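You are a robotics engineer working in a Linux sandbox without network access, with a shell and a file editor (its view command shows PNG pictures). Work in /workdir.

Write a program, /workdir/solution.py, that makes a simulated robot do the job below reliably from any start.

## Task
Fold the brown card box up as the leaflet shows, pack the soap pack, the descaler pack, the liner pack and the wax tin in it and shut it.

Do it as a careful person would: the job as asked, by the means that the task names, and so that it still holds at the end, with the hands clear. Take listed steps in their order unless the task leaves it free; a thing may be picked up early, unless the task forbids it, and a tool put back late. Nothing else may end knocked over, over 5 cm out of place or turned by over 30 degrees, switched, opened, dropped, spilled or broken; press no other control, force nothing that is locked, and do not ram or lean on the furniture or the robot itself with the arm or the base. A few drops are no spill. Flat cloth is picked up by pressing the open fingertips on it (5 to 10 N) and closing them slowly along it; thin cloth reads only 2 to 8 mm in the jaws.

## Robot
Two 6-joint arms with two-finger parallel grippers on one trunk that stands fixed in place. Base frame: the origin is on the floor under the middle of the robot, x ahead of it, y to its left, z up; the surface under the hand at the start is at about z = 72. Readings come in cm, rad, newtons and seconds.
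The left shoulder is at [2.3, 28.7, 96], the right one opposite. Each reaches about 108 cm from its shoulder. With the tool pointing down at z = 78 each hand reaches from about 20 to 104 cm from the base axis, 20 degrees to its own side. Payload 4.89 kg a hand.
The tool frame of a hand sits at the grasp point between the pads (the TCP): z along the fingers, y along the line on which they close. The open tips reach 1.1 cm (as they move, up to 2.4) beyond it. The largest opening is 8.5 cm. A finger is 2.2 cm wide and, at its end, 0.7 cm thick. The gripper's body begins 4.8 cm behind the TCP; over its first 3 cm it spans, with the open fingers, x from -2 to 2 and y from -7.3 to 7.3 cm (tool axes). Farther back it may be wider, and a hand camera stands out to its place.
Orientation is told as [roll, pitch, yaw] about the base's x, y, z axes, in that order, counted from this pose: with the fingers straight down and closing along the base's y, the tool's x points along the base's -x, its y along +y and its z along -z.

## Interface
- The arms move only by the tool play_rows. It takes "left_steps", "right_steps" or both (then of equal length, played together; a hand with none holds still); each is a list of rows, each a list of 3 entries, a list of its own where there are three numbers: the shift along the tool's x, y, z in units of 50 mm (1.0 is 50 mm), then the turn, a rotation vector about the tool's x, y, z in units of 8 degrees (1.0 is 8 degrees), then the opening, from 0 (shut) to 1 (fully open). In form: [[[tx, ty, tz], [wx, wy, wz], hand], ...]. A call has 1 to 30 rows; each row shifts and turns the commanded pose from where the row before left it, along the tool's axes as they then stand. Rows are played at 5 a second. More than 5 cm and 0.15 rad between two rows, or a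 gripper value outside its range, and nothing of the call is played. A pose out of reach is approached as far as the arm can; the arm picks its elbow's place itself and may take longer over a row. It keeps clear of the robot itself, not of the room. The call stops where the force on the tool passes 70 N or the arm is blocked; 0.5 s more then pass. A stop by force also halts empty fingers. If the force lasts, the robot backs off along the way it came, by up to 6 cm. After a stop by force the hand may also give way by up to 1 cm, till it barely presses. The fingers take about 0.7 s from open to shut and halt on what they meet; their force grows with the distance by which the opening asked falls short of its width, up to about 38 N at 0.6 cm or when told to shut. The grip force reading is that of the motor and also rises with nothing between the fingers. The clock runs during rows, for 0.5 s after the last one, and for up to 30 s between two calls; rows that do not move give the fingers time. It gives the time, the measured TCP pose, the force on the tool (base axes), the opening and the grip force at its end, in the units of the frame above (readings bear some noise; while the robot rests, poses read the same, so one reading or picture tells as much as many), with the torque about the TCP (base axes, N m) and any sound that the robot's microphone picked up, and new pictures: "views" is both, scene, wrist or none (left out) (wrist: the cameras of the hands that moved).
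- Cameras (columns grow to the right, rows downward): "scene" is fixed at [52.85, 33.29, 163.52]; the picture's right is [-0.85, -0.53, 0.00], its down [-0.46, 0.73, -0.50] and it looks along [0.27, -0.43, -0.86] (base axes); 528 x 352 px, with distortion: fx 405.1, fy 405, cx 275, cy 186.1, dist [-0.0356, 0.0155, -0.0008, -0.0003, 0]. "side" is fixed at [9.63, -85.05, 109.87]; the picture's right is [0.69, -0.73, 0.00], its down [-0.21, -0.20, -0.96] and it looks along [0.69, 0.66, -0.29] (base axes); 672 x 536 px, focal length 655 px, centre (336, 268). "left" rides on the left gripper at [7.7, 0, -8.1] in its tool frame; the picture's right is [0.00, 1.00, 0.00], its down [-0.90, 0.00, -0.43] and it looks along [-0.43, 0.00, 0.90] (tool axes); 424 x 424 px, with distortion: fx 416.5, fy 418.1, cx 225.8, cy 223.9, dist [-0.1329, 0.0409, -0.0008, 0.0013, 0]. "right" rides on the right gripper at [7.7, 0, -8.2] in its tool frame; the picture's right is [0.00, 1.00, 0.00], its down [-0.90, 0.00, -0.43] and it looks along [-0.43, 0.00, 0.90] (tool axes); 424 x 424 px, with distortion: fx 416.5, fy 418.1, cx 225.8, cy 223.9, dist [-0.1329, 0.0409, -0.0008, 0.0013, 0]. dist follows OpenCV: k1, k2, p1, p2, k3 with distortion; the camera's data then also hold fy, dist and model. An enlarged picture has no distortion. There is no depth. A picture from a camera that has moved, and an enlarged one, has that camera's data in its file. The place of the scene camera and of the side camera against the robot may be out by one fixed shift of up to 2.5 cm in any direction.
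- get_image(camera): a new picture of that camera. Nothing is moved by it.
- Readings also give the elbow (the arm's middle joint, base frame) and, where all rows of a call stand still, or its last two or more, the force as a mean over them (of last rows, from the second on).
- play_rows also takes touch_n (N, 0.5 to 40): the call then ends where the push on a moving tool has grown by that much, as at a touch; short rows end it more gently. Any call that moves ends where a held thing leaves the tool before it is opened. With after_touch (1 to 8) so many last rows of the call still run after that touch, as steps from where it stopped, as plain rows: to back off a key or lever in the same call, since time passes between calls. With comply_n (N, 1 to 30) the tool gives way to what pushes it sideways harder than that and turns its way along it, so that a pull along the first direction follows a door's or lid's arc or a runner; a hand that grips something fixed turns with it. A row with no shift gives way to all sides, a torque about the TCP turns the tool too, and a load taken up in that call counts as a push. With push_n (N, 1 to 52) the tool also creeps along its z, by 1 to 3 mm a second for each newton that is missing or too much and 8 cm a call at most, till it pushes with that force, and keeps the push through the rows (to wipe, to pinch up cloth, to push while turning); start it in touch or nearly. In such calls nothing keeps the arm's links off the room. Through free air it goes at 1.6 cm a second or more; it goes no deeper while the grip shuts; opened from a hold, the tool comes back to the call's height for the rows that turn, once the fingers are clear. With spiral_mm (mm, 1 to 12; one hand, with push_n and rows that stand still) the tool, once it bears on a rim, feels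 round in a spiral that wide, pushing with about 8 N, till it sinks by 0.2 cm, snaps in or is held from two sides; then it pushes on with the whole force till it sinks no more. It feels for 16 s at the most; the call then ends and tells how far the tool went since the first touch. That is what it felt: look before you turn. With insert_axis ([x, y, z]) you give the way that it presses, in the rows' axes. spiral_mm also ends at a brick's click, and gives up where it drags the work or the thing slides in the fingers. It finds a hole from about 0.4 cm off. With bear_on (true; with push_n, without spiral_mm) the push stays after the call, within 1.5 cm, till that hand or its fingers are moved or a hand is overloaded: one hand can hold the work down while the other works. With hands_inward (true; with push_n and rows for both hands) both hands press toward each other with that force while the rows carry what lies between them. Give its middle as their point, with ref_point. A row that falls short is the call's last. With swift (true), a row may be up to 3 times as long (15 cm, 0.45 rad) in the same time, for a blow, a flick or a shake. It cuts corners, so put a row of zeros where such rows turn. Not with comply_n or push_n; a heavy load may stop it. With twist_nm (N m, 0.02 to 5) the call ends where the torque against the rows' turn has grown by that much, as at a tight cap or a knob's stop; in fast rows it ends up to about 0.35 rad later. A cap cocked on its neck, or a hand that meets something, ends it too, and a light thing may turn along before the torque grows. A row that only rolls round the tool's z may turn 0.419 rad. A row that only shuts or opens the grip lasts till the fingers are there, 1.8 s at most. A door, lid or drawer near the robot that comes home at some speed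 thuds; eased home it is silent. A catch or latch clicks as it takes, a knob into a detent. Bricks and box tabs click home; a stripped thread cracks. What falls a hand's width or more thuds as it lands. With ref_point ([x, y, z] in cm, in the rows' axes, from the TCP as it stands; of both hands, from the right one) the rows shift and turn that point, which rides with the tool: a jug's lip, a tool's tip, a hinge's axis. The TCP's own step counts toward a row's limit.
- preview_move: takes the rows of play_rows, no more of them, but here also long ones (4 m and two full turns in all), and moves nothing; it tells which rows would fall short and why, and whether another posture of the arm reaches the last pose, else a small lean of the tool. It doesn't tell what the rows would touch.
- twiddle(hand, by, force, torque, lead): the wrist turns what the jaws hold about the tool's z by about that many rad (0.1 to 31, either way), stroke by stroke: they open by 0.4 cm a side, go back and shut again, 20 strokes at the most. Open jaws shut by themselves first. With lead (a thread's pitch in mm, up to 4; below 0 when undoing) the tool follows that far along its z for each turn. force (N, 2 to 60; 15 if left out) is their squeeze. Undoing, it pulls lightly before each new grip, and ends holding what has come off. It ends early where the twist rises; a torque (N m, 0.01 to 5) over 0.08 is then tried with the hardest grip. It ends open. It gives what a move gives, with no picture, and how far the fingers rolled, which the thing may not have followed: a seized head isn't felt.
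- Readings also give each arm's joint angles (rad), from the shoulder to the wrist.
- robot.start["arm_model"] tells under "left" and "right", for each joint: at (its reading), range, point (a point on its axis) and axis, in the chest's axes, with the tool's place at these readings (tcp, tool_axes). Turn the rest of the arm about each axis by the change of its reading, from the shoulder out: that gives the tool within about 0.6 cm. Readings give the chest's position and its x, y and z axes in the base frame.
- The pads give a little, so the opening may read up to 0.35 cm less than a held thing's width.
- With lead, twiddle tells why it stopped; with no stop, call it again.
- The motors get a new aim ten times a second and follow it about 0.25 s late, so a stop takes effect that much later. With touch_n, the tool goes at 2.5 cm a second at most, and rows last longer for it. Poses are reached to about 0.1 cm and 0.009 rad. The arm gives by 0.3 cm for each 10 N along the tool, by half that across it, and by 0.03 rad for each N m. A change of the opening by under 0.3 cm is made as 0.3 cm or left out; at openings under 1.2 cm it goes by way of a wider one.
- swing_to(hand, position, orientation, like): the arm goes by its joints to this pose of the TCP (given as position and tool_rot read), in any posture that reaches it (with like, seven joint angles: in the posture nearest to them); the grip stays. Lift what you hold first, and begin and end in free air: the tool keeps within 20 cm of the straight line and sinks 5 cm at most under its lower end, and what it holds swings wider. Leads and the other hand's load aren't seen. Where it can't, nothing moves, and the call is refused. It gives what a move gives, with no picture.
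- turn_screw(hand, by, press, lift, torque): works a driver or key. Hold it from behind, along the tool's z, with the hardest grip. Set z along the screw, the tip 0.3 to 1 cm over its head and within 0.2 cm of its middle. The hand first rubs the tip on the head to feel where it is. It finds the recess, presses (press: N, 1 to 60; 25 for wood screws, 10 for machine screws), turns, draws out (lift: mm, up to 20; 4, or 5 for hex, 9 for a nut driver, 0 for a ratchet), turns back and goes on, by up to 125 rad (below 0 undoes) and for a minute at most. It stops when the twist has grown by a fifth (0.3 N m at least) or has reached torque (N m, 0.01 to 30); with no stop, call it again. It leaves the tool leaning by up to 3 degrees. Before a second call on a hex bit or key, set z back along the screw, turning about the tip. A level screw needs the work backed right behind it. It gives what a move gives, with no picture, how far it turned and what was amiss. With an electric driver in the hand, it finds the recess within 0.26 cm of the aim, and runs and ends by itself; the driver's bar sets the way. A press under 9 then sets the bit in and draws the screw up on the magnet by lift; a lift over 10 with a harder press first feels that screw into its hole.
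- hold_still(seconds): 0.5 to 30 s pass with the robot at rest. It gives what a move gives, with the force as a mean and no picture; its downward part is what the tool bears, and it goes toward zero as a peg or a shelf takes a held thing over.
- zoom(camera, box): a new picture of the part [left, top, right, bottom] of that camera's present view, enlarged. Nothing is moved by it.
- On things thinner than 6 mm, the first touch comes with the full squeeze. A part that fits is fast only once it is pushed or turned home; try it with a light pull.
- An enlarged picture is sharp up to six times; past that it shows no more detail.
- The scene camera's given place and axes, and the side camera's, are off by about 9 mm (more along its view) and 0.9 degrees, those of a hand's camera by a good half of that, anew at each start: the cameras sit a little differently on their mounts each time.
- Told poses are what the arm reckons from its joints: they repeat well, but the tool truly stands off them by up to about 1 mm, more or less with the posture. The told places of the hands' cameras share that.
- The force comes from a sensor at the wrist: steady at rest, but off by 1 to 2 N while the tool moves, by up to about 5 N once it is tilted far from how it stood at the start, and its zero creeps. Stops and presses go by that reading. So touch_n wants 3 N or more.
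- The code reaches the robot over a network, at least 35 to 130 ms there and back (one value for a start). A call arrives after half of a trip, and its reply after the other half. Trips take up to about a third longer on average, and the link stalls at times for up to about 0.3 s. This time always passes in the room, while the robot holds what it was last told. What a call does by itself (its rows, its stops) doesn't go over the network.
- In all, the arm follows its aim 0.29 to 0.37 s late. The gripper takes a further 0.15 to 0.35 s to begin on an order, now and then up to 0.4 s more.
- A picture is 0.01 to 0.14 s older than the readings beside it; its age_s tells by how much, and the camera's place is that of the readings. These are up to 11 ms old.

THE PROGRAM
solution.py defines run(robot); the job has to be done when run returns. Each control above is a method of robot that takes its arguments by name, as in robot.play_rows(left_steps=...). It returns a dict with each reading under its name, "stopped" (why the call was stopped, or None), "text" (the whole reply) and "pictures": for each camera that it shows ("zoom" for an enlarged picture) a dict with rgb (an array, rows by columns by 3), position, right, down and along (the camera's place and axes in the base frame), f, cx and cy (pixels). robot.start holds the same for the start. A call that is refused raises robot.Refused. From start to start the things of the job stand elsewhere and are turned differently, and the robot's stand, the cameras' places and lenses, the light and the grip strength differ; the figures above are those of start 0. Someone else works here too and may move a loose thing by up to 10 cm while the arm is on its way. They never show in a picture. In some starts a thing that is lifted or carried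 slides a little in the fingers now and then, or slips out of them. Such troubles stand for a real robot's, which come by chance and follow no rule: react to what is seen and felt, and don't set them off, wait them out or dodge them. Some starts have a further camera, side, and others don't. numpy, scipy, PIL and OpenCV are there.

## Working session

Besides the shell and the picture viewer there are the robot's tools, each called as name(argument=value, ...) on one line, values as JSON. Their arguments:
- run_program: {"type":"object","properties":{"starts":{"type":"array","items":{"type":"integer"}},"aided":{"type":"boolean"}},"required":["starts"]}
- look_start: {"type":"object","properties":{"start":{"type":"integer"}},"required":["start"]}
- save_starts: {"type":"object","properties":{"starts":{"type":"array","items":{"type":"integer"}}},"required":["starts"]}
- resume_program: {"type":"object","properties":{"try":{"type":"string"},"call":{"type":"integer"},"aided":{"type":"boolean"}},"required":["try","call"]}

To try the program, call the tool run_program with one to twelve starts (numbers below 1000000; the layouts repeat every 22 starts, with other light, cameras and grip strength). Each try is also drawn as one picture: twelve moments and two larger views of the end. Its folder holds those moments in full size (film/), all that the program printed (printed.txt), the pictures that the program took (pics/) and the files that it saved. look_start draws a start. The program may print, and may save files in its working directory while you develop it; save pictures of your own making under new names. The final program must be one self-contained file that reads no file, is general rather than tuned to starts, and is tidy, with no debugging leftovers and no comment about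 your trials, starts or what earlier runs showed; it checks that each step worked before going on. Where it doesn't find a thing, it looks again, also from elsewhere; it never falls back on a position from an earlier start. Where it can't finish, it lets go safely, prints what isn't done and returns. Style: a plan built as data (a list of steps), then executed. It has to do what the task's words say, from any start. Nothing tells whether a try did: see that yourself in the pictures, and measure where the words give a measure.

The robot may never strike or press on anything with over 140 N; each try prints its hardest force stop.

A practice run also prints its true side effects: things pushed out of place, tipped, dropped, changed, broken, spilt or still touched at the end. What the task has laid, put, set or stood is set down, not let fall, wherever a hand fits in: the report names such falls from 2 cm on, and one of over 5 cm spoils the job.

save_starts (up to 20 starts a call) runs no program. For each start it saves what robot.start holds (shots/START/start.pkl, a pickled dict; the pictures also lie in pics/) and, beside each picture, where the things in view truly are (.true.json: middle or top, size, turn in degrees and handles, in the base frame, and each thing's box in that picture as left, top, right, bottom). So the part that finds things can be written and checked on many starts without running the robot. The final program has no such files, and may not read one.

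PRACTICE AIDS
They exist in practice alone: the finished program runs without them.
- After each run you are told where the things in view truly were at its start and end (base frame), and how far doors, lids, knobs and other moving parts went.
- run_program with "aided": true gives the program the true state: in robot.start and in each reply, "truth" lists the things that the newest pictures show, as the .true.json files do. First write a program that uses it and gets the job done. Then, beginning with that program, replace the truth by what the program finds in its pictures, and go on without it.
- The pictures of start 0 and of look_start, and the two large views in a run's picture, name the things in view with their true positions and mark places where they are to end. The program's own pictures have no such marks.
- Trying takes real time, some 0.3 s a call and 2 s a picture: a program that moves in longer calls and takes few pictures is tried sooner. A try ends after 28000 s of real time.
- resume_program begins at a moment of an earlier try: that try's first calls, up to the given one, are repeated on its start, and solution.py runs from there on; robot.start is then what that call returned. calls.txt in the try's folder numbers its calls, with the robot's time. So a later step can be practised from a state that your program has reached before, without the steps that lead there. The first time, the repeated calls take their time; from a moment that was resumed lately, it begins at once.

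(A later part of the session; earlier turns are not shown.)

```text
truly, at the end (base frame, cm): brown card box middle [67.2, -16.0, 72.1], turned -178.0 degrees; soap pack middle [63.9, -13.2, 73.3], turned 92.0 degrees; brown card box inside top [67.2, -16.2, 72.3], turned -178.0 degrees; descaler pack middle [70.7, -19.3, 73.2], turned -177.0 degrees; liner pack middle [70.4, -13.2, 73.3], turned -88.0 degrees; wax tin middle [64.3, -20.2, 73.2], turned 49.0 degrees
truly, parts that move: brown card box right front ear turns from 90 (shut) to 0 (open) degrees: -0 at the start, -74.4 to 142.8 on the way, 89.6 at the end; brown card box right side turns from 90 (shut) to 0 (open) degrees: 0 at the start, 0 to 159.8 on the way, 89.5 at the end; brown card box right back ear turns from 90 (shut) to 0 (open) degrees: 0 at the start, -74.4 to 172 on the way, 89.9 at the end; brown card box front wall turns from 90 (shut) to 0 (open) degrees: -0 at the start, -0.1 to 91.2 on the way, 89.5 at the end; brown card box wall top turns from 90 (shut) to 0 (open) degrees: -0 at the start, -0 to 80.3 on the way, 78.5 at the end; brown card box inner wall turns from 90 (shut) to 0 (open) degrees: 0 at the start, 0 to 148.1 on the way, 100.5 at the end; brown card box back wall turns from 90 (shut) to 0 (open) degrees: -0 at the start, -0.3 to 90.6 on the way, 87.6 at the end; brown card box right lid wing turns from 90 (shut) to 0 (open) degrees: 0 at the start, 0 to 172 on the way, 98.7 at the end
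 th
  [18] survey err=(0.01,-0.02,0.5)
  home [ 65.4 -16. ] edge 49.7 wax  err=[ 0.2 -0.1  0. ] at [-33.9  -6.6   0.9] desc err=[ 0.  -0.1  0.7] at [-22.2 -14.5   0.9] soap err=[ 0.  -0.2  0.5] at [-32.6 -20.4   1. ] line err=[ 0.1 -0.   0.4] at [-13.1 -25.5   1. ]
[18] bring the box to where both 
  [22] take line err=[-0.  -0.   0.1] at [-13.1 -25.5   1. ] right tilt 0 w 4.4
  [27] located line err=[0.1 0.  0.5] at [-15.8 -27.    1. ]
  [45] seen err=(0.01,-0.06,-0.5) rs=58/54
  [56] seen err=(0.13,-0.02,-0.7)
[56] size the box up with both ha
  [59] seen err=(0.11,-0.04,-0.7)
  [65] seen err=(0.14,-0.11,-0.7)
[65] raise the right side
  [77] seen err=(0.07,-0.06,-0.5) rs=84/83 rbe=-36/-37 rfe=-36/-37
[77] raise the left side
  [95] seen err=(0.09,-0.06,-0.4) ls=82/81 lbe=-32/-32 lfe=-32/-32
[95] turn the back ears in
  [107] seen err=(0.03,-0.07,-0.3) rbe=74/77 lbe=73/79
[107] turn the front ears in
  [119] seen err=(0.05,-0.09,-0.4) rs=80/83 rfe=75/82 ls=79/81 lfe=77/85
[119] crease the inner wall
  [133] seen err=(0.01,-0.03,0.0) fw=3/0 iw=78/82
[133] raise the front wall and loc
  [154] seen err=(0.04,-0.08,0.2) fw=90/93 wt=79/84 iw=100/95 rs=89/88 rfe=90/90 ls=89/88 lfe=90/90
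[154] square the back ears
  [167] seen err=(0.01,-0.11,0.0) rbe=92/94 lbe=93/93
[167] fold the lid's right wing up
  [184] seen err=(0.03,-0.06,0.1) rw=100/99
[184] fold the lid's left wing up
  [201] seen err=(0.04,-0.13,0.1) lw=101/100
[201] fold the lid's flap up
  [218] seen err=(0.05,-0.11,-0.0) flap=46/47
[218] pack the wax tin
  [222] take wax  err=[ 0.3 -0.1  0. ] at [-35.6 -20.8   0.9] left tilt 42 w 5.4
  [227] located wax  err=[ 0.2 -0.3  0. ] at [-21.6   5.2   0.9]
  [231] take wax  err=[ 0. -0.  0.] at [-21.6   5.2   1. ] right tilt 0 w 5.4
  [242] seen err=(0.01,-0.09,0.0)
[242] pack the descaler pack
  [246] take desc err=[ 0.1 -0.1  0. ] at [-21.4 -20.4   1. ] left tilt 0 w 4.2
  [258] seen err=(0.02,-0.10,-0.0)
[258] pack the soap pack
  [262] located soap err=[ 0.1 -0.2  0.3] at [-20.6 -27.5   1. ]
  [266] take soap err=[ 0.1 -0.1  0.3] at [-20.6 -27.4   1. ] left tilt 0 w 4.5
  [277] seen err=(0.06,-0.10,-0.1)
[277] pack the liner pack
  [281] take line err=[-0.  -0.   0.4] at [ -8.9 -27.    1. ] right tilt 0 w 4.4
  [292] seen err=(0.05,-0.12,-0.1)
[292] lift the lid
  [305] seen err=(0.06,-0.11,0.0) bw=0/18
[305] shut the lid
  [325] seen err=(-0.03,-0.13,0.2) bw=88/89 lid=94/93 flap=86/86 lbe=90/93
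[325] take the hands away
end 326 calls 3158 s sim 863.4

start 38: the program ran to its end; ended at 843 s after 318 calls; force stops 0; side effects: none; picture: runs/049_start38/film.png
truly, at the start (base frame, cm): brown card box middle [73.5, -22.4, 72.1], turned 139.0 degrees; soap pack middle [71.7, 1.4, 73.0], turned -123.0 degrees; brown card box inside top [73.4, -22.6, 72.3], turned 139.0 degrees; descaler pack middle [74.2, 14.7, 72.9], turned -113.0 degrees; liner pack middle [87.2, 7.9, 73.0], turned -8.0 degrees; wax tin middle [97.0, -8.8, 72.9], turned 117.0 degrees; brown card box right lid wing middle [51.8, -32.2, 72.1], turned to 0.0 degrees (shut 90.0, open 0.0); brown card box lid middle [59.7, -38.5, 72.1], turned to 0.0 degrees (shut 90.0, open 0.0); brown card box right back ear middle [58.0, -23.4, 72.1], turned to 0.0 degrees (shut 90.0, open 0.0); brown card box lid flap middle [53.3, -46.1, 72.1], turned to 0.0 degrees (shut 90.0, open 0.0); brown card box back wall middle [66.4, -30.7, 72.1], turned to -0.0 degrees (shut 90.0, open 0.0); brown card box left lid wing middle [67.2, -45.4, 72.1], turned to 0.0 degrees (shut 90.0, open 0.0); lift rod middle [78.4, 39.7, 82.8], turned -90.0 degrees; brown card box right side middle [65.1, -15.2, 72.1], turned to 0.0 degrees (shut 90.0, open 0.0); brown card box left back ear middle [74.9, -37.9, 72.1], turned to 0.0 degrees (shut 90.0, open 0.0); yellow tray middle [59.6, 42.0, 73.4], turned -90.0 degrees
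truly, at the end (base frame, cm): brown card box middle [63.5, -20.6, 72.1], turned -179.0 degrees; soap pack middle [60.1, -17.7, 73.3], turned 92.0 degrees; brown card box inside top [63.5, -20.8, 72.3], turned -179.0 degrees; descaler pack middle [67.0, -24.1, 73.2], turned -179.0 degrees; liner pack middle [66.7, -17.7, 73.3], turned -89.0 degrees; wax tin middle [60.5, -24.6, 73.2], turned 69.0 degrees; yellow tray middle [59.6, 42.0, 73.4], turned -90.0 degrees; lift rod middle [78.4, 39.7, 82.8], turned -90.0 degrees
truly, parts that move: brown card box right lid wing turns from 90 (shut) to 0 (open) degrees: 0 at the start, 0 to 172 on the way, 98.7 at the end; brown card box lid turns from 90 (shut) to 0 (open) degrees: 0 at the start, -0.9 to 94.1 on the way, 94.1 at the end; brown card box right back ear turns from 90 (shut) to 0 (open) degrees: 0 at the start, -72.8 to 172 on the way, 89.8 at the end; brown card box lid flap turns from 90 (shut) to 0 (open) degrees: 0 at the start, 0 to 101.9 on the way, 85.6 at the end; brown card box back wall turns from 90 (shut) to 0 (open) degrees: -0 at the start, -0.2 to 90.6 on the way, 87.6 at the end; brown card box left lid wing turns from 90 (shut) to 0 (open) degrees: 0 at the start, 0 to 172 on the way, 100.1 at the end; brown card box right side turns from 90 (shut) to 0 (open) degrees: 0 at the start, 0 to 159.3 on the way, 89.5 at the end; brown card box left back ear turns from 90 (shut) to 0 (open) degrees: 0 at the start, -70.6 to 172 on the way, 89.8 at the end
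[0] find the box and the four th
  [18] survey err=(0.07,-0.08,0.4)
  home [ 61.4 -20. ] edge 45.7 wax  err=[ 0.3 -0.   0. ] at [ -8.9 -25.6   0.9] desc err=[ 0.3 -0.   0.6] at [ 23.7 -28.6   0.9] soap err=[ 0.3 -0.1 -0.4] at [ 17.  -16.9   1. ] line err=[0.2 0.1 1.1] at [  9.4 -31.9   1. ]
[18] bring the box to where both 
  [22] take soap err=[0.2 0.4 0.5] at [ 16.8 -16.9   1. ] left tilt 0 w 4.5
  [27] located soap err=[ 0.1 -0.2  0. ] at [ 36.5 -10.5   1. ]
  [42] seen err=(0.06,-0.07,-0.3) rs=57/55
  [53] seen err=(0.04,-0.13,0.2)
[53] size the box up with both ha
  [56] seen err=(0.02,-0.12,0.2)
  [62] seen err=(0.00,-0.06,0.3)
[62] raise the right side
  [74] seen err=(0.01,-0.03,0.4) rs=84/82 rbe=-35/-37 rfe=-35/-35
[74] raise the left side
  [91] seen err=(-0.02,-0.02,0.5) ls=83/82 lbe=-33/-35 lfe=-33/-34
[91] turn the back ears in
  [104] seen err=(0.01,-0.05,0.5) rbe=74/87 lbe=74/91
[104] turn the front ears in
  [116] seen err=(0.06,-0.06,0.4) rs=79/82 rfe=75/87 ls=79/82 lfe=77/84
[116] crease the inner wall
  [130] seen err=(0.02,-0.04,-0.4) iw=76/78
[130] raise the front wall and loc
  [151] seen err=(0.02,-0.09,0.1) fw=90/93 wt=79/84 iw=100/95 rs=89/87 rfe=90/90 ls=89/88 lfe=90/90
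[151] square the back ears
  [164] seen err=(0.05,-0.05,0.0) rbe=93/95 lbe=93/95
[164] fold the lid's right wing up
  [183] seen err=(-0.01,-0.13,-0.1) rw=100/99
[183] fold the lid's left wing up
  [200] seen err=(0.01,-0.16,-0.2) lw=100/99
[200] fold the lid's flap up
  [216] seen err=(-0.03,0.12,0.3) flap=47/41
[216] pack the wax tin
  [220] take wax  err=[ 0.1 -0.   0. ] at [-34.1 -11.1   1. ] right tilt 20 w 5.4
  [225] located wax  err=[0.2 0.1 0. ] at [-14.3 -21.2   0.9]
  [229] take wax  err=[ 0.2 -0.1  0. ] at [-14.2 -21.2   0.9] left tilt 0 w 5.4
  [240] seen err=(0.09,-0.10,-0.2)
[240] pack the descaler pack
  [244] take desc err=[0.1 0.1 0.1] at [-11.4 -35.3   1. ] right tilt 0 w 4.2
  [255] seen err=(-0.03,0.18,0.3)
[255] pack the soap pack
  [259] take soap err=[ 0.  -0.1 -0.3] at [  9.8 -30.    1. ] left tilt 0 w 4.5
  [270] seen err=(0.07,-0.10,-0.2)
[270] pack the liner pack
  [274] take line err=[0.1 0.1 0.6] at [-24.3 -28.3   1. ] left tilt 0 w 4.4
  [285] seen err=(-0.00,0.17,0.2)
[285] lift the lid
  [298] seen err=(-0.06,-0.16,0.3) bw=0/18
[298] shut the lid
  [317] seen err=(-0.09,0.03,0.5) bw=88/87 lid=94/93 flap=86/86 rbe=90/95 lbe=90/95
[317] take the hands away
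end 318 calls 2916 s sim 842.5

start 63: the program ran to its end; ended at 889 s after 344 calls; force stops 0; side effects: none; picture: runs/049_start63/film.png
truly, at the start (base frame, cm): brown card box middle [68.2, -33.9, 72.1], turned 89.0 degrees; soap pack middle [69.3, 7.5, 73.0], turned 69.0 degrees; brown card box inside top [68.1, -33.9, 72.3], turned 89.0 degrees; descaler pack middle [61.5, -8.7, 72.9], turned -130.0 degrees; liner pack middle [74.6, -11.0, 73.0], turned -22.0 degrees; wax tin middle [79.3, 3.6, 72.9], turned 56.0 degrees; lift rod middle [73.4, 24.7, 82.8], turned -90.0 degrees; brown card box lid middle [47.0, -33.3, 72.1], turned to -0.0 degrees (shut 90.0, open 0.0); yellow tray middle [54.6, 27.0, 73.4], turned -90.0 degrees; brown card box back wall middle [57.4, -33.6, 72.1], turned to -0.0 degrees (shut 90.0, open 0.0); brown card box left lid wing middle [46.4, -43.4, 72.1], turned to 0.0 degrees (shut 90.0, open 0.0); brown card box left back ear middle [57.1, -44.7, 72.1], turned to 0.0 degrees (shut 90.0, open 0.0); brown card box right lid wing middle [47.0, -23.2, 72.1], turned to 0.0 degrees (shut 90.0, open 0.0); brown card box lid flap middle [37.1, -33.1, 72.1], turned to -0.0 degrees (shut 90.0, open 0.0); brown card box right back ear middle [57.7, -22.5, 72.1], turned to 0.0 degrees (shut 90.0, open 0.0); rod stand middle [73.3, 24.5, 75.0], turned -90.0 degrees
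truly, at the end (base frame, cm): brown card box middle [61.5, -18.5, 72.1], turned -176.0 degrees; soap pack middle [58.1, -15.9, 73.3], turned 94.0 degrees; brown card box inside top [61.5, -18.7, 72.3], turned -176.0 degrees; descaler pack middle [65.1, -21.6, 73.2], turned -176.0 degrees; liner pack middle [64.5, -15.7, 73.3], turned 95.0 degrees; wax tin middle [58.6, -22.8, 73.2], turned 120.0 degrees; yellow tray middle [54.6, 27.0, 73.4], turned -90.0 degrees; lift rod middle [73.4, 24.7, 82.8], turned -90.0 degrees
truly, parts that move: brown card box lid turns from 90 (shut) to 0 (open) degrees: -0 at the start, -0.8 to 94.7 on the way, 94.7 at the end; brown card box back wall turns from 90 (shut) to 0 (open) degrees: -0 at the start, -0.3 to 90.6 on the way, 87.7 at the end; brown card box left lid wing turns from 90 (shut) to 0 (open) degrees: 0 at the start, 0 to 172 on the way, 99.9 at the end; brown card box left back ear turns from 90 (shut) to 0 (open) degrees: 0 at the start, -56 to 172 on the way, 89.9 at the end; brown card box right lid wing turns from 90 (shut) to 0 (open) degrees: 0 at the start, 0 to 172 on the way, 99.7 at the end; brown card box lid flap turns from 90 (shut) to 0 (open) degrees: -0 at the start, -0 to 102.4 on the way, 85 at the end; brown card box right back ear turns from 90 (shut) to 0 (open) degrees: 0 at the start, -70.1 to 172 on the way, 89.9 at the end; brown card box right side turns from 90 (shut) to 0 (open) degrees: 0 at the start, 0 to 158.5 on the way, 89.6 at the end
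[23.  -5.8  1. ]
[18] bring the box to where both 
  [22] take desc err=[-0.1  0.  -0.3] at [24.9  7.1  1. ] left tilt 0 w 4.2
bring the box to where both hands reach it: stopped in row 6 (left hand): the held thing left the tool; the commanded pose is now the measured one
  [27] seen err=(-0.02,0.05,-0.3)
  [43] take desc err=[0.  0.  0.7] at [26.6  4.8  1. ] left tilt 0 w 4.2
  [48] located desc err=[ 0.  -0.1 -0.4] at [ 65.4 -23.3   0.9]
  [52] take line err=[ 0.1 -0.   0.1] at [23.1 -5.9  1. ] right tilt 0 w 4.4
  [57] located line err=[0.1 0.1 0.1] at [-20.9 -11.3   1. ]
  [75] seen err=(-0.01,-0.01,-0.1) ls=59/55
  [86] seen err=(-0.16,-0.06,-0.1)
[86] size the box up with both ha
  [89] seen err=(-0.15,-0.03,-0.1)
  [95] seen err=(-0.12,-0.01,-0.2)
[95] raise the right side
  [113] seen err=(-0.09,-0.02,0.1) rs=83/82 rbe=-33/-35 rfe=-33/-33
[113] raise the left side
  [123] seen err=(-0.00,0.04,0.1) ls=81/81 lbe=-31/-32 lfe=-31/-33
[123] turn the back ears in
  [136] seen err=(0.02,-0.07,0.2) rbe=74/86 lbe=74/84
[136] turn the front ears in
  [148] seen err=(-0.09,0.02,0.2) rs=79/82 rfe=74/84 ls=77/81 lfe=76/85
[148] crease the inner wall
  [163] seen err=(-0.05,-0.06,0.4) iw=77/79
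[163] raise the front wall and loc
  [184] seen err=(0.02,-0.00,0.3) fw=90/92 wt=80/84 iw=100/95 rs=89/87 rfe=90/90 ls=89/89 lfe=90/90
[184] square the back ears
  [197] seen err=(-0.01,0.02,-0.4) rbe=92/93 lbe=93/95
[197] fold the lid's right wing up
  [214] seen err=(-0.01,-0.01,0.6) rw=100/113
[214] fold the lid's left wing up
  [231] seen err=(-0.08,-0.06,0.6) lw=100/101
[231] fold the lid's flap up
  [246] seen err=(-0.10,-0.02,0.6) flap=48/45
[246] pack the wax tin
  [250] take wax  err=[0.1 0.1 0. ] at [-19.5 -20.9   0.9] right tilt 0 w 5.4
  [261] seen err=(-0.10,-0.03,0.6)
[261] pack the descaler pack
  [265] take desc err=[-0.1  0.  -0.3] at [-34.8 -47.3   1. ] left tilt 0 w 4.2
  [276] seen err=(-0.08,-0.00,0.5)
[276] pack the soap pack
  [280] located soap err=[-0.   0.1 -0.3] at [-14.1 -29.6   1. ]
  [284] take soap err=[ 0.1  0.1 -0.2] at [-14.  -29.6   1. ] right tilt 0 w 4.5
  [295] seen err=(-0.07,-0.04,0.6)
[295] pack the liner pack
  [299] take line err=[ 0.1 -0.1 -0.1] at [-15.5  37.4   1. ] right tilt 0 w 4.4
  [310] seen err=(-0.10,0.00,0.6)
[310] lift the lid
  [323] seen err=(-0.14,0.10,-0.1) bw=0/20
[323] shut the lid
  [343] seen err=(-0.01,0.07,0.4) bw=88/87 lid=95/90 flap=85/86 lbe=90/95
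[343] take the hands away
end 344 calls 2988 s sim 888.9

start 58: the program ran to its end; ended at 963 s after 368 calls; force stops 0; side effects: none; picture: runs/049_start58/film.png
truly, at the start (base frame, cm): brown card box middle [61.3, -37.3, 72.1], turned 72.0 degrees; soap pack middle [67.3, 5.7, 73.0], turned -158.0 degrees; brown card box inside top [61.1, -37.2, 72.3], turned 72.0 degrees; descaler pack middle [75.0, -12.2, 72.9], turned -63.0 degrees; liner pack middle [66.5, -15.5, 73.0], turned -63.0 degrees; wax tin middle [66.7, -5.5, 72.9], turned -19.0 degrees; brown card box left back ear middle [47.5, -44.4, 72.1], turned to 0.0 degrees (shut 90.0, open 0.0); lift rod middle [58.4, 29.7, 82.8], turned -90.0 degrees; brown card box left side middle [57.8, -47.8, 72.1], turned to 0.0 degrees (shut 90.0, open 0.0); brown card box back wall middle [51.0, -33.8, 72.1], turned to -0.0 degrees (shut 90.0, open 0.0); brown card box left lid wing middle [37.7, -40.0, 72.1], turned to 0.0 degrees (shut 90.0, open 0.0); brown card box lid middle [41.2, -30.5, 72.1], turned to 0.0 degrees (shut 90.0, open 0.0); brown card box left front ear middle [68.2, -51.3, 72.1], turned to -0.0 degrees (shut 90.0, open 0.0); brown card box right back ear middle [54.5, -23.3, 72.1], turned to 0.0 degrees (shut 90.0, open 0.0); brown card box front wall middle [71.6, -40.7, 72.1], turned to -0.0 degrees (shut 90.0, open 0.0); brown card box right side middle [64.8, -26.7, 72.1], turned to 0.0 degrees (shut 90.0, open 0.0)
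truly, at the end (base frame, cm): brown card box middle [60.9, -14.5, 72.1], turned -176.0 degrees; soap pack middle [57.5, -12.2, 73.3], turned -86.0 degrees; brown card box inside top [60.9, -14.7, 72.3], turned -176.0 degrees; descaler pack middle [64.3, -17.9, 73.2], turned 3.0 degrees; liner pack middle [63.8, -11.4, 73.3], turned -86.0 degrees; wax tin middle [58.0, -19.1, 73.2], turned 21.0 degrees; lift rod middle [58.4, 29.8, 82.8], turned -81.0 degrees; yellow tray middle [39.6, 32.0, 73.4], turned -90.0 degrees; pedal lever middle [41.4, 49.0, 72.8], turned -90.0 degrees; pedal pad middle [54.8, 39.5, 72.5], turned -90.0 degrees; rod stand middle [58.4, 29.5, 75.0], turned -90.0 degrees; hinge bracket middle [62.6, 39.7, 74.0], turned -90.0 degrees; hinge pin middle [60.3, 50.8, 72.8], turned -90.0 degrees
truly, parts that move: brown card box left back ear turns from 90 (shut) to 0 (open) degrees: 0 at the start, -50.2 to 172 on the way, 91.4 at the end; brown card box left side turns from 90 (shut) to 0 (open) degrees: 0 at the start, 0 to 153.4 on the way, 89.6 at the end; brown card box back wall turns from 90 (shut) to 0 (open) degrees: -0 at the start, -0.7 to 90.6 on the way, 87.9 at the end; brown card box left lid wing turns from 90 (shut) to 0 (open) degrees: 0 at the start, 0 to 172 on the way, 100.5 at the end; brown card box lid turns from 90 (shut) to 0 (open) degrees: 0 at the start, -1 to 94.5 on the way, 94.5 at the end; brown card box left front ear turns from 90 (shut) to 0 (open) degrees: -0 at the start, -50.2 to 142 on the way, 89.6 at the end; brown card box right back ear turns from 90 (shut) to 0 (open) degrees: 0 at the start, -70.9 to 172 on the way, 91 at the end; brown card box front wall turns from 90 (shut) to 0 (open) degrees: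 -0 at the start, -0.1 to 91.3 on the way, 89.5 at the end
ed in row 8 (left hand): the held thing left the tool; the commanded pose is now the measured one
  [36] seen err=(0.01,-0.09,-0.4)
  [52] take desc err=[ 0.1 -0.1  0.3] at [37.8 -1.9  1. ] left tilt 0 w 4.2
bring the box to where both hands reach it: stopped in row 8 (left hand): the held thing left the tool; the commanded pose is now the measured one
  [57] seen err=(0.01,-0.08,-0.4)
  [73] take soap err=[ 0.1  0.1 -0. ] at [42.8  7.8  1. ] right tilt 0 w 4.5
  [78] located soap err=[ 0.1  0.1 -0.1] at [51.8  9.2  1. ]
  [82] take line err=[ 0.1 -0.1  0.3] at [22.3  2.   1. ] left tilt 0 w 4.4
  [87] located line err=[ 0.2 -0.1 -0.2] at [77.4  9.3  1. ]
  [105] seen err=(-0.02,-0.08,-0.3) ls=58/53
  [116] seen err=(-0.03,-0.09,0.1)
[116] size the box up with both ha
  [119] seen err=(-0.05,-0.08,0.1)
  [125] seen err=(-0.01,-0.06,0.1)
[125] raise the right side
  [143] seen err=(0.07,-0.12,0.3) rs=84/83 rbe=-34/-36 rfe=-34/-34
[143] raise the left side
  [153] seen err=(0.04,-0.11,0.3) ls=80/80 lbe=-29/-30 lfe=-29/-31
[153] turn the back ears in
  [166] seen err=(0.07,-0.12,0.4) rbe=73/87 lbe=73/84
[166] turn the front ears in
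  [178] seen err=(0.06,-0.15,0.4) rs=80/83 rfe=74/81 ls=76/80 lfe=77/87
[178] crease the inner wall
  [192] seen err=(0.05,-0.07,-0.2) fw=3/-1 iw=78/82
[192] raise the front wall and loc
  [213] seen err=(0.10,-0.10,-0.2) fw=90/93 wt=79/84 iw=100/95 rs=89/88 rfe=90/90 ls=89/88 lfe=90/90
[213] square the back ears
  [225] seen err=(0.06,-0.07,0.2) rbe=93/95 lbe=93/95
[225] fold the lid's right wing up
  [242] seen err=(0.04,-0.15,0.2) rw=100/101
[242] fold the lid's left wing up
  [258] seen err=(0.01,-0.09,0.1) lw=101/100
[258] fold the lid's flap up
  [274] seen err=(0.09,-0.18,0.1) flap=46/46
[274] pack the wax tin
  [278] take wax  err=[0.1 0.2 0. ] at [ 20.9 -16.9   0.9] right tilt 0 w 5.4
  [289] seen err=(0.08,-0.19,0.1)
[289] pack the descaler pack
  [293] take desc err=[0.1 0.  0.1] at [-15.8 -20.5   1. ] right tilt 0 w 4.2
  [304] seen err=(0.10,-0.18,0.1)
[304] pack the soap pack
  [308] take soap err=[0.  0.2 0. ] at [ -9.9 -28.9   1. ] right tilt 0 w 4.5
  [319] seen err=(0.10,-0.18,0.1)
[319] pack the liner pack
  [323] take line err=[0.3 0.  0.2] at [-19.1 -52.6   1. ] left tilt 0 w 4.4
  [334] seen err=(0.09,-0.20,0.1)
[334] lift the lid
  [347] seen err=(0.03,-0.15,0.4) bw=0/17
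[347] shut the lid
  [367] seen err=(0.01,0.06,-0.5) bw=88/86 lid=94/89 flap=85/86
[367] take the hands away
end 368 calls 3404 s sim 963.4
```

```bash
cd /workdir; ls; wc -l src/*.py; ls runs | tail -30
```

```text
b.py
dev.py
devlib.py
dry.py
dry2.py
e1.py
e2.py
lay.py
lib.py
montage.py
offline.py
ops.py
pics
rect.py
runs
shots
solution.py
src
src_045
src_048
start0
t_box.py
t_box2.py
t_col.py
t_conf.py
t_dims.py
t_edge.py
t_fit.py
t_inhand.py
t_inhand2.py
t_item.py
t_lay.py
t_lev.py
t_map.py
t_reach.py
t_share.py
v
x_slide.py
  103 src/a_head.py
  200 src/b_arms.py
   94 src/c_model.py
  259 src/d_eyes.py
  228 src/e_layout.py
  228 src/f_work.py
  414 src/g_steps.py
 1526 total
046_start20
046_start21
046_start4
046_start6
047_start15
047_start9
048_start26
048_start28
048_start31
048_start32
048_start33
048_start34
048_start36
048_start37
048_start40
048_start41
048_start42
048_start43
049_start22
049_start23
049_start24
049_start25
049_start27
049_start29
049_start30
049_start35
049_start38
049_start39
049_start58
049_start63
```

```bash
cd /workdir; cat src/a_head.py src/b_arms.py
```

```text
"""Fold the brown card box, pack the four things in it and shut it.

Lengths are in cm, angles in degrees and forces in N. Places on the box are (u, v, z) from the
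middle of its base: u toward its right side, v toward the lid and z up from the table.
"""
import itertools
import re
from collections import namedtuple

import cv2
import numpy as np
from scipy import ndimage
from scipy.optimize import least_squares
from scipy.spatial.distance import cdist
from scipy.spatial.transform import Rotation

HANDS = ("left", "right")
TABLE = 72.0
OPEN = 8.5
UP = np.array([0.0, 0.0, 1.0])
DOWN = np.diag([-1.0, 1.0, -1.0])


class Trouble(Exception):
    """A step did not go as it should."""


def require(condition, trouble):
    if not condition:
        raise Trouble(trouble)


# ---------------------------------------------------------------- geometry

def vec(*values):
    return np.array(values, float)


def unit(v):
    return np.asarray(v, float) / np.linalg.norm(v)


def sin(angle):
    return np.sin(np.radians(angle))


def cos(angle):
    return np.cos(np.radians(angle))


def heading(v):
    return np.degrees(np.arctan2(v[1], v[0]))


def wrap(angle, middle=0.0, period=360.0):
    return (angle - middle + period / 2) % period - period / 2 + middle


def turn(axis, angle):
    return Rotation.from_rotvec(unit(axis) * np.radians(angle)).as_matrix()


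def yawed(angle):
    return np.array([[cos(angle), -sin(angle), 0], [sin(angle), cos(angle), 0], [0, 0, 1]])


def tool_axes(camera, lean=(1, 0), tilt=0.0):
    """Fingers down with the camera toward `camera`, then the wrist leant by `tilt` toward `lean`."""
    return turn((-lean[1], lean[0], 0), tilt) @ yawed(heading(camera) + 180) @ DOWN


def tip_reach(gap):
    """How far the fingertips reach beyond the TCP at this opening."""
    return float(np.interp(gap / OPEN, [0, 0.25, 0.5, 0.75, 1], [2.4, 2.35, 2.15, 1.75, 1.1]))


# A place of the TCP, the tool's axes, the opening, and the least number of rows to get there.
Pose = namedtuple("Pose", "p R gap rows", defaults=(None, None, None, 1))
STILL = Pose(rows=3)


def raised(pose, height):
    return pose._replace(p=pose.p + UP * height)


class Frame:
    """A place and a turn on the table, or at a height above it."""

    def __init__(self, x, y, yaw, z=0.0):
        self.origin, self.yaw, self.axes = vec(x, y, TABLE + z), float(yaw), yawed(yaw)

    def to_world(self, points):
        return np.asarray(points, float) @ self.axes.T + self.origin

    def to_local(self, points):
        return (np.asarray(points, float) - self.origin) @ self.axes

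    def tip(self, point, axes, gap=0.0, offset=(0, 0, 0), rows=1):
        """The pose that puts the fingertips' middle (plus `offset`, in tool axes) on `point`."""
        R = self.axes @ axes
        return Pose(self.to_world(point) - R @ (vec(0, 0, tip_reach(gap)) + offset), R, gap, rows)


# ---------------------------------------------------------------- arms

CROSSING = 27.0


class Reach:
    """What one arm reaches with its elbow up and its wrist pointing outward."""

    def __init__(self, model, chest):
        point, axis = np.array(model["point"]), np.array(model["axis"])
        self.shoulder = point[0] + chest
        normal = axis[1]
        self.upper, self.fore = (np.linalg.norm(np.cross(point[b] - point[a], normal)) for a, b in ((1, 3), (3, 4)))
        self.offset = (point[5] - point[0]) @ normal
        self.wrist = abs((point[6] - point[5]) @ axis[5])
        self.tool = abs((model["tcp"] - point[5]) @ axis[6])
        self.roll_limit = np.degrees(model["range"][6][1])

    def wrist_joints(self, p, R):
        """The arm's bearing, and its three wrist joints from the shoulder, the forearm's end first."""
        last = p - self.tool * R[:, 2] - self.shoulder
        bearing = heading(last) - np.degrees(np.arcsin(self.offset / max(np.hypot(*last[:2]), 15.0)))
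        normal = vec(-sin(bearing), cos(bearing), 0)
        middle = last - self.wrist * unit(np.cross(R[:, 2], normal))
        return bearing, middle - self.offset * normal, middle, last

    def posture(self, p, R):
        """The arm's bearing, its span from shoulder to wrist and the roll of its last joint."""
        bearing, first, middle, last = self.wrist_joints(p, R)
        return bearing, np.linalg.norm(first), heading((middle - last) @ R)

    def balls(self, pose):
        """The middles and radii of balls that cover the hand, the wrist and the forearm."""
        hand = [(0, 0, -7, 3.5), (0, 0, -13, 4.2), (0, 0, -19, 4.2), (7.7, 0, -9.7, 2.6), (-4, 0, -10, 2.4)]
        for s in (1, -1):
            hand += [(x, s * (pose.gap / 2 + 0.6), tip_reach(pose.gap) - 0.7, 0.7) for x in (-0.5, 0.5)]
            hand += [(0, s * (pose.gap / 2 + 1.2), -2, 1.5), (0, s * (3.9 + pose.gap / 9), -6.5, 2.4)]
        hand = np.array(hand)
        _, first, middle, last = self.wrist_joints(pose.p, pose.R)
        span = np.linalg.norm(first)
        along = (span ** 2 + self.upper ** 2 - self.fore ** 2) / (2 * span)
        rise = np.sqrt(max(self.upper ** 2 - along ** 2, 0))
        elbow = first / span * along + unit(np.cross(first, np.cross(UP, first))) * rise
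        arm = self.shoulder + np.array([last, middle, (first + middle) / 2, *np.linspace(first, elbow, 7)])
        return np.concatenate([hand[:, :3] @ pose.R.T + pose.p, arm]), np.append(hand[:, 3], [5.5] * len(arm))

    def margin(self, poses):
        """The least reach to spare over these poses; four degrees of roll count as a centimetre."""
        spare = []
        for pose in poses:
            _, span, roll = self.posture(pose.p, pose.R)
            spare.append(min(self.upper + self.fore - span, span - 22, (self.roll_limit - abs(roll)) / 4))
        return min(spare)

    def split(self, p, R):
        """The tool's axes as a lean and a yaw, so that blending them never passes the roll limit."""
        axis = np.cross(-UP, R[:, 2])
        size = np.linalg.norm(axis)
        lean = axis / size * np.arctan2(size, -R[2, 2]) if size > 1e-9 else np.zeros(3)
        upright = Rotation.from_rotvec(lean).as_matrix().T @ R @ DOWN
        bearing, _, roll = self.posture(p, R)
        return np.append(lean, np.radians(wrap(heading(upright[:, 0]), bearing + roll)))

    @staticmethod
    def join(parts):
        return Rotation.from_rotvec(parts[:3]).as_matrix() @ yawed(np.degrees(parts[3])) @ DOWN


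def room_between(a, b):
    """The least distance between two sets of balls."""
    return np.min(cdist(a[0], b[0]) - a[1][:, None] - b[1])


class Arms:
    """Both arms, moved by absolute poses. `aim` is what each was last told."""

    def __init__(self, robot):
        self.robot, self.reading, self.clicks = robot, robot.start, 0
        chest = np.array(robot.start["chest position"])
        self.reach = {h: Reach(robot.start["arm_model"][h], chest) for h in HANDS}
        self.aim = {h: self.pose(h) for h in HANDS}
        self.zero = {h: np.zeros(3) for h in HANDS}

    def call(self, name, **arguments):
        try:
            reply = getattr(self.robot, name)(**arguments)
        except self.robot.Refused as refusal:
            raise Trouble(f"{name} was refused: {refusal}")
        if "left_position" in reply:
            self.reading = reply
        self.clicks += sum(line.count("click") for line in reply["text"].split("\n") if line.startswith("heard"))
        return reply

    def pose(self, hand):
        R = Rotation.from_euler("xyz", self.reading[hand + "_tool_rot"]).as_matrix() @ DOWN
        return Pose(vec(*self.reading[hand + "_position"]), R, float(np.clip(self.gap(hand), 0, OPEN)))

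    def balls(self, hand):
        return self.reach[hand].balls(self.pose(hand))

    def gap(self, hand):
        return self.reading[hand + "_finger_gap"]

    def force(self, hand):
        return self.reading.get(hand + "_mean force", self.reading[hand + "_force"]) - self.zero[hand]

    def rows(self, ways, step):
        """Each hand's way cut into equally many short rows, starting at its aim."""
        rows = {hand: [self.aim[hand]] for hand in ways}
        for targets in itertools.zip_longest(*ways.values(), fillvalue=Pose()):
            legs, count = {}, 1
            for hand, target in zip(ways, targets):
                a = rows[hand][-1]
                b = Pose(*(old if new is None else new for old, new in zip(a, target)))
                qa, qb = (self.reach[hand].split(q.p, q.R) for q in (a, b))
                swing = np.linalg.norm((qb - qa)[:3]) + abs(qb[3] - qa[3])
                count = max(count, b.rows, np.linalg.norm(b.p - a.p) / step, swing / 0.14)
                legs[hand] = a, b, qa, qb
            count = int(np.ceil(count - 1e-6))
            for hand, (a, b, qa, qb) in legs.items():
                rows[hand] += [Pose(a.p + (b.p - a.p) * k, Reach.join(qa + (qb - qa) * k), b.gap)
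                               for k in np.arange(1, count + 1) / count]
        return rows

    def move(self, ways, step=3.0, carrying=False, **options):
        """Play each hand's list of poses. Tells whether the move was ended by the touch asked for."""
        rows = self.rows(ways, step)
        total = len(next(iter(rows.values()))) - 1
        for first in range(0, total, 30):
            last = min(total, first + 30)
            steps = {hand + "_steps": [[(a.R.T @ (b.p - a.p) / 5).tolist(),
                                        (Rotation.from_matrix(a.R.T @ b.R).as_rotvec(degrees=True) / 8).tolist(),
                                        float(b.gap / OPEN)]
                                       for a, b in zip(way[first:last], way[first + 1:last + 1])]
                     for hand, way in rows.items()}
            reply = self.call("play_rows", views="none", **steps, **options)
            stop = reply["stopped"] or next((key for key in reply if "out of reach" in key), None)
            if not stop:
                self.aim.update({hand: way[last] for hand, way in rows.items()})
                continue
            row = re.search(r"row (\d+)", stop)
            done = min(first + int(row.group(1)), last) if row else last
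            if reply["stopped"]:   # a stop slackens the hand at rest, too
                rows = {hand: rows.get(hand, [self.aim[hand]] * (total + 1)) for hand in HANDS}
            self.aim.update({hand: self.pose(hand)._replace(gap=way[done].gap) for hand, way in rows.items()})
            if "held thing left" in stop and not carrying:
                return self.move({h: way[min(done + 1, total):] for h, way in rows.items()}, step, **options)
            if "as much as was asked" in stop:
                return True
            raise Trouble(stop)
        return False

    def go(self, hand, *poses, **options):
        return self.move({hand: poses}, **options)

    def settle(self, *hands):
        """In free air: zero the force, and take the aim from where the hand has come to rest."""
        for hand in hands:
            aim, actual = self.aim[hand], self.pose(hand)
            if np.linalg.norm(self.force(hand) + self.zero[hand]) < 7:
                self.zero[hand] = self.zero[hand] + self.force(hand)
                if np.linalg.norm(actual.p - aim.p) > 0.13:
                    aim = aim._replace(p=actual.p)
                if Rotation.from_matrix(actual.R.T @ aim.R).magnitude() > 0.015:
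                    aim = aim._replace(R=actual.R)
                self.aim[hand] = aim

    def above(self, hand, pose):
        """The pose lifted to the crossing height, or as far as the arm reaches."""
        lifted = [Pose(vec(*pose.p[:2], max(pose.p[2], TABLE + z)), pose.R, pose.gap) for z in (CROSSING, 21, 15, 12)]
        return next((q for q in lifted if self.reach[hand].margin([q]) > 0.7), lifted[-1])

    def nearest(self, hand, pose):
        """The pose, drawn toward the shoulder till the arm reaches it."""
        inward = unit((self.reach[hand].shoulder - pose.p) * (1, 1, 0))
        drawn = [pose._replace(p=pose.p + inward * length) for length in range(0, 40, 2)]
        return next((q for q in drawn if self.reach[hand].margin([q]) > 1), pose)

    def apart(self, ways):
        """The least room between the two arms while they play these poses."""
        rows = self.rows({hand: ways.get(hand, []) for hand in HANDS}, 4.8)
        return min(room_between(*(self.reach[hand].balls(pose) for hand, pose in zip(HANDS, pair)))
                   for pair in zip(*rows.values()))

    def ascent(self, hand, pose):
        """The way up from a pose to the height at which the hand crosses over things."""
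        above = self.above(hand, pose)
        if above.p[2] >= TABLE + CROSSING:
            return [above]
        return [above, self.nearest(hand, raised(above, TABLE + CROSSING - above.p[2]))]

    def travel(self, targets):
        """Up, across and down to each hand's target: together, or one after the other where that is roomier."""
        ways = {hand: self.ascent(hand, self.aim[hand]) + self.ascent(hand, target)[::-1] + [target, STILL]
                for hand, target in targets.items()}
        orders = [ways] + [{**ways, late: [Pose()] * 2 + ways[late]} for late in ways if len(ways) > 1]
        self.move(max(orders, key=lambda order: min(self.apart(order), 3)), step=4.8)
        self.settle(*targets)
```

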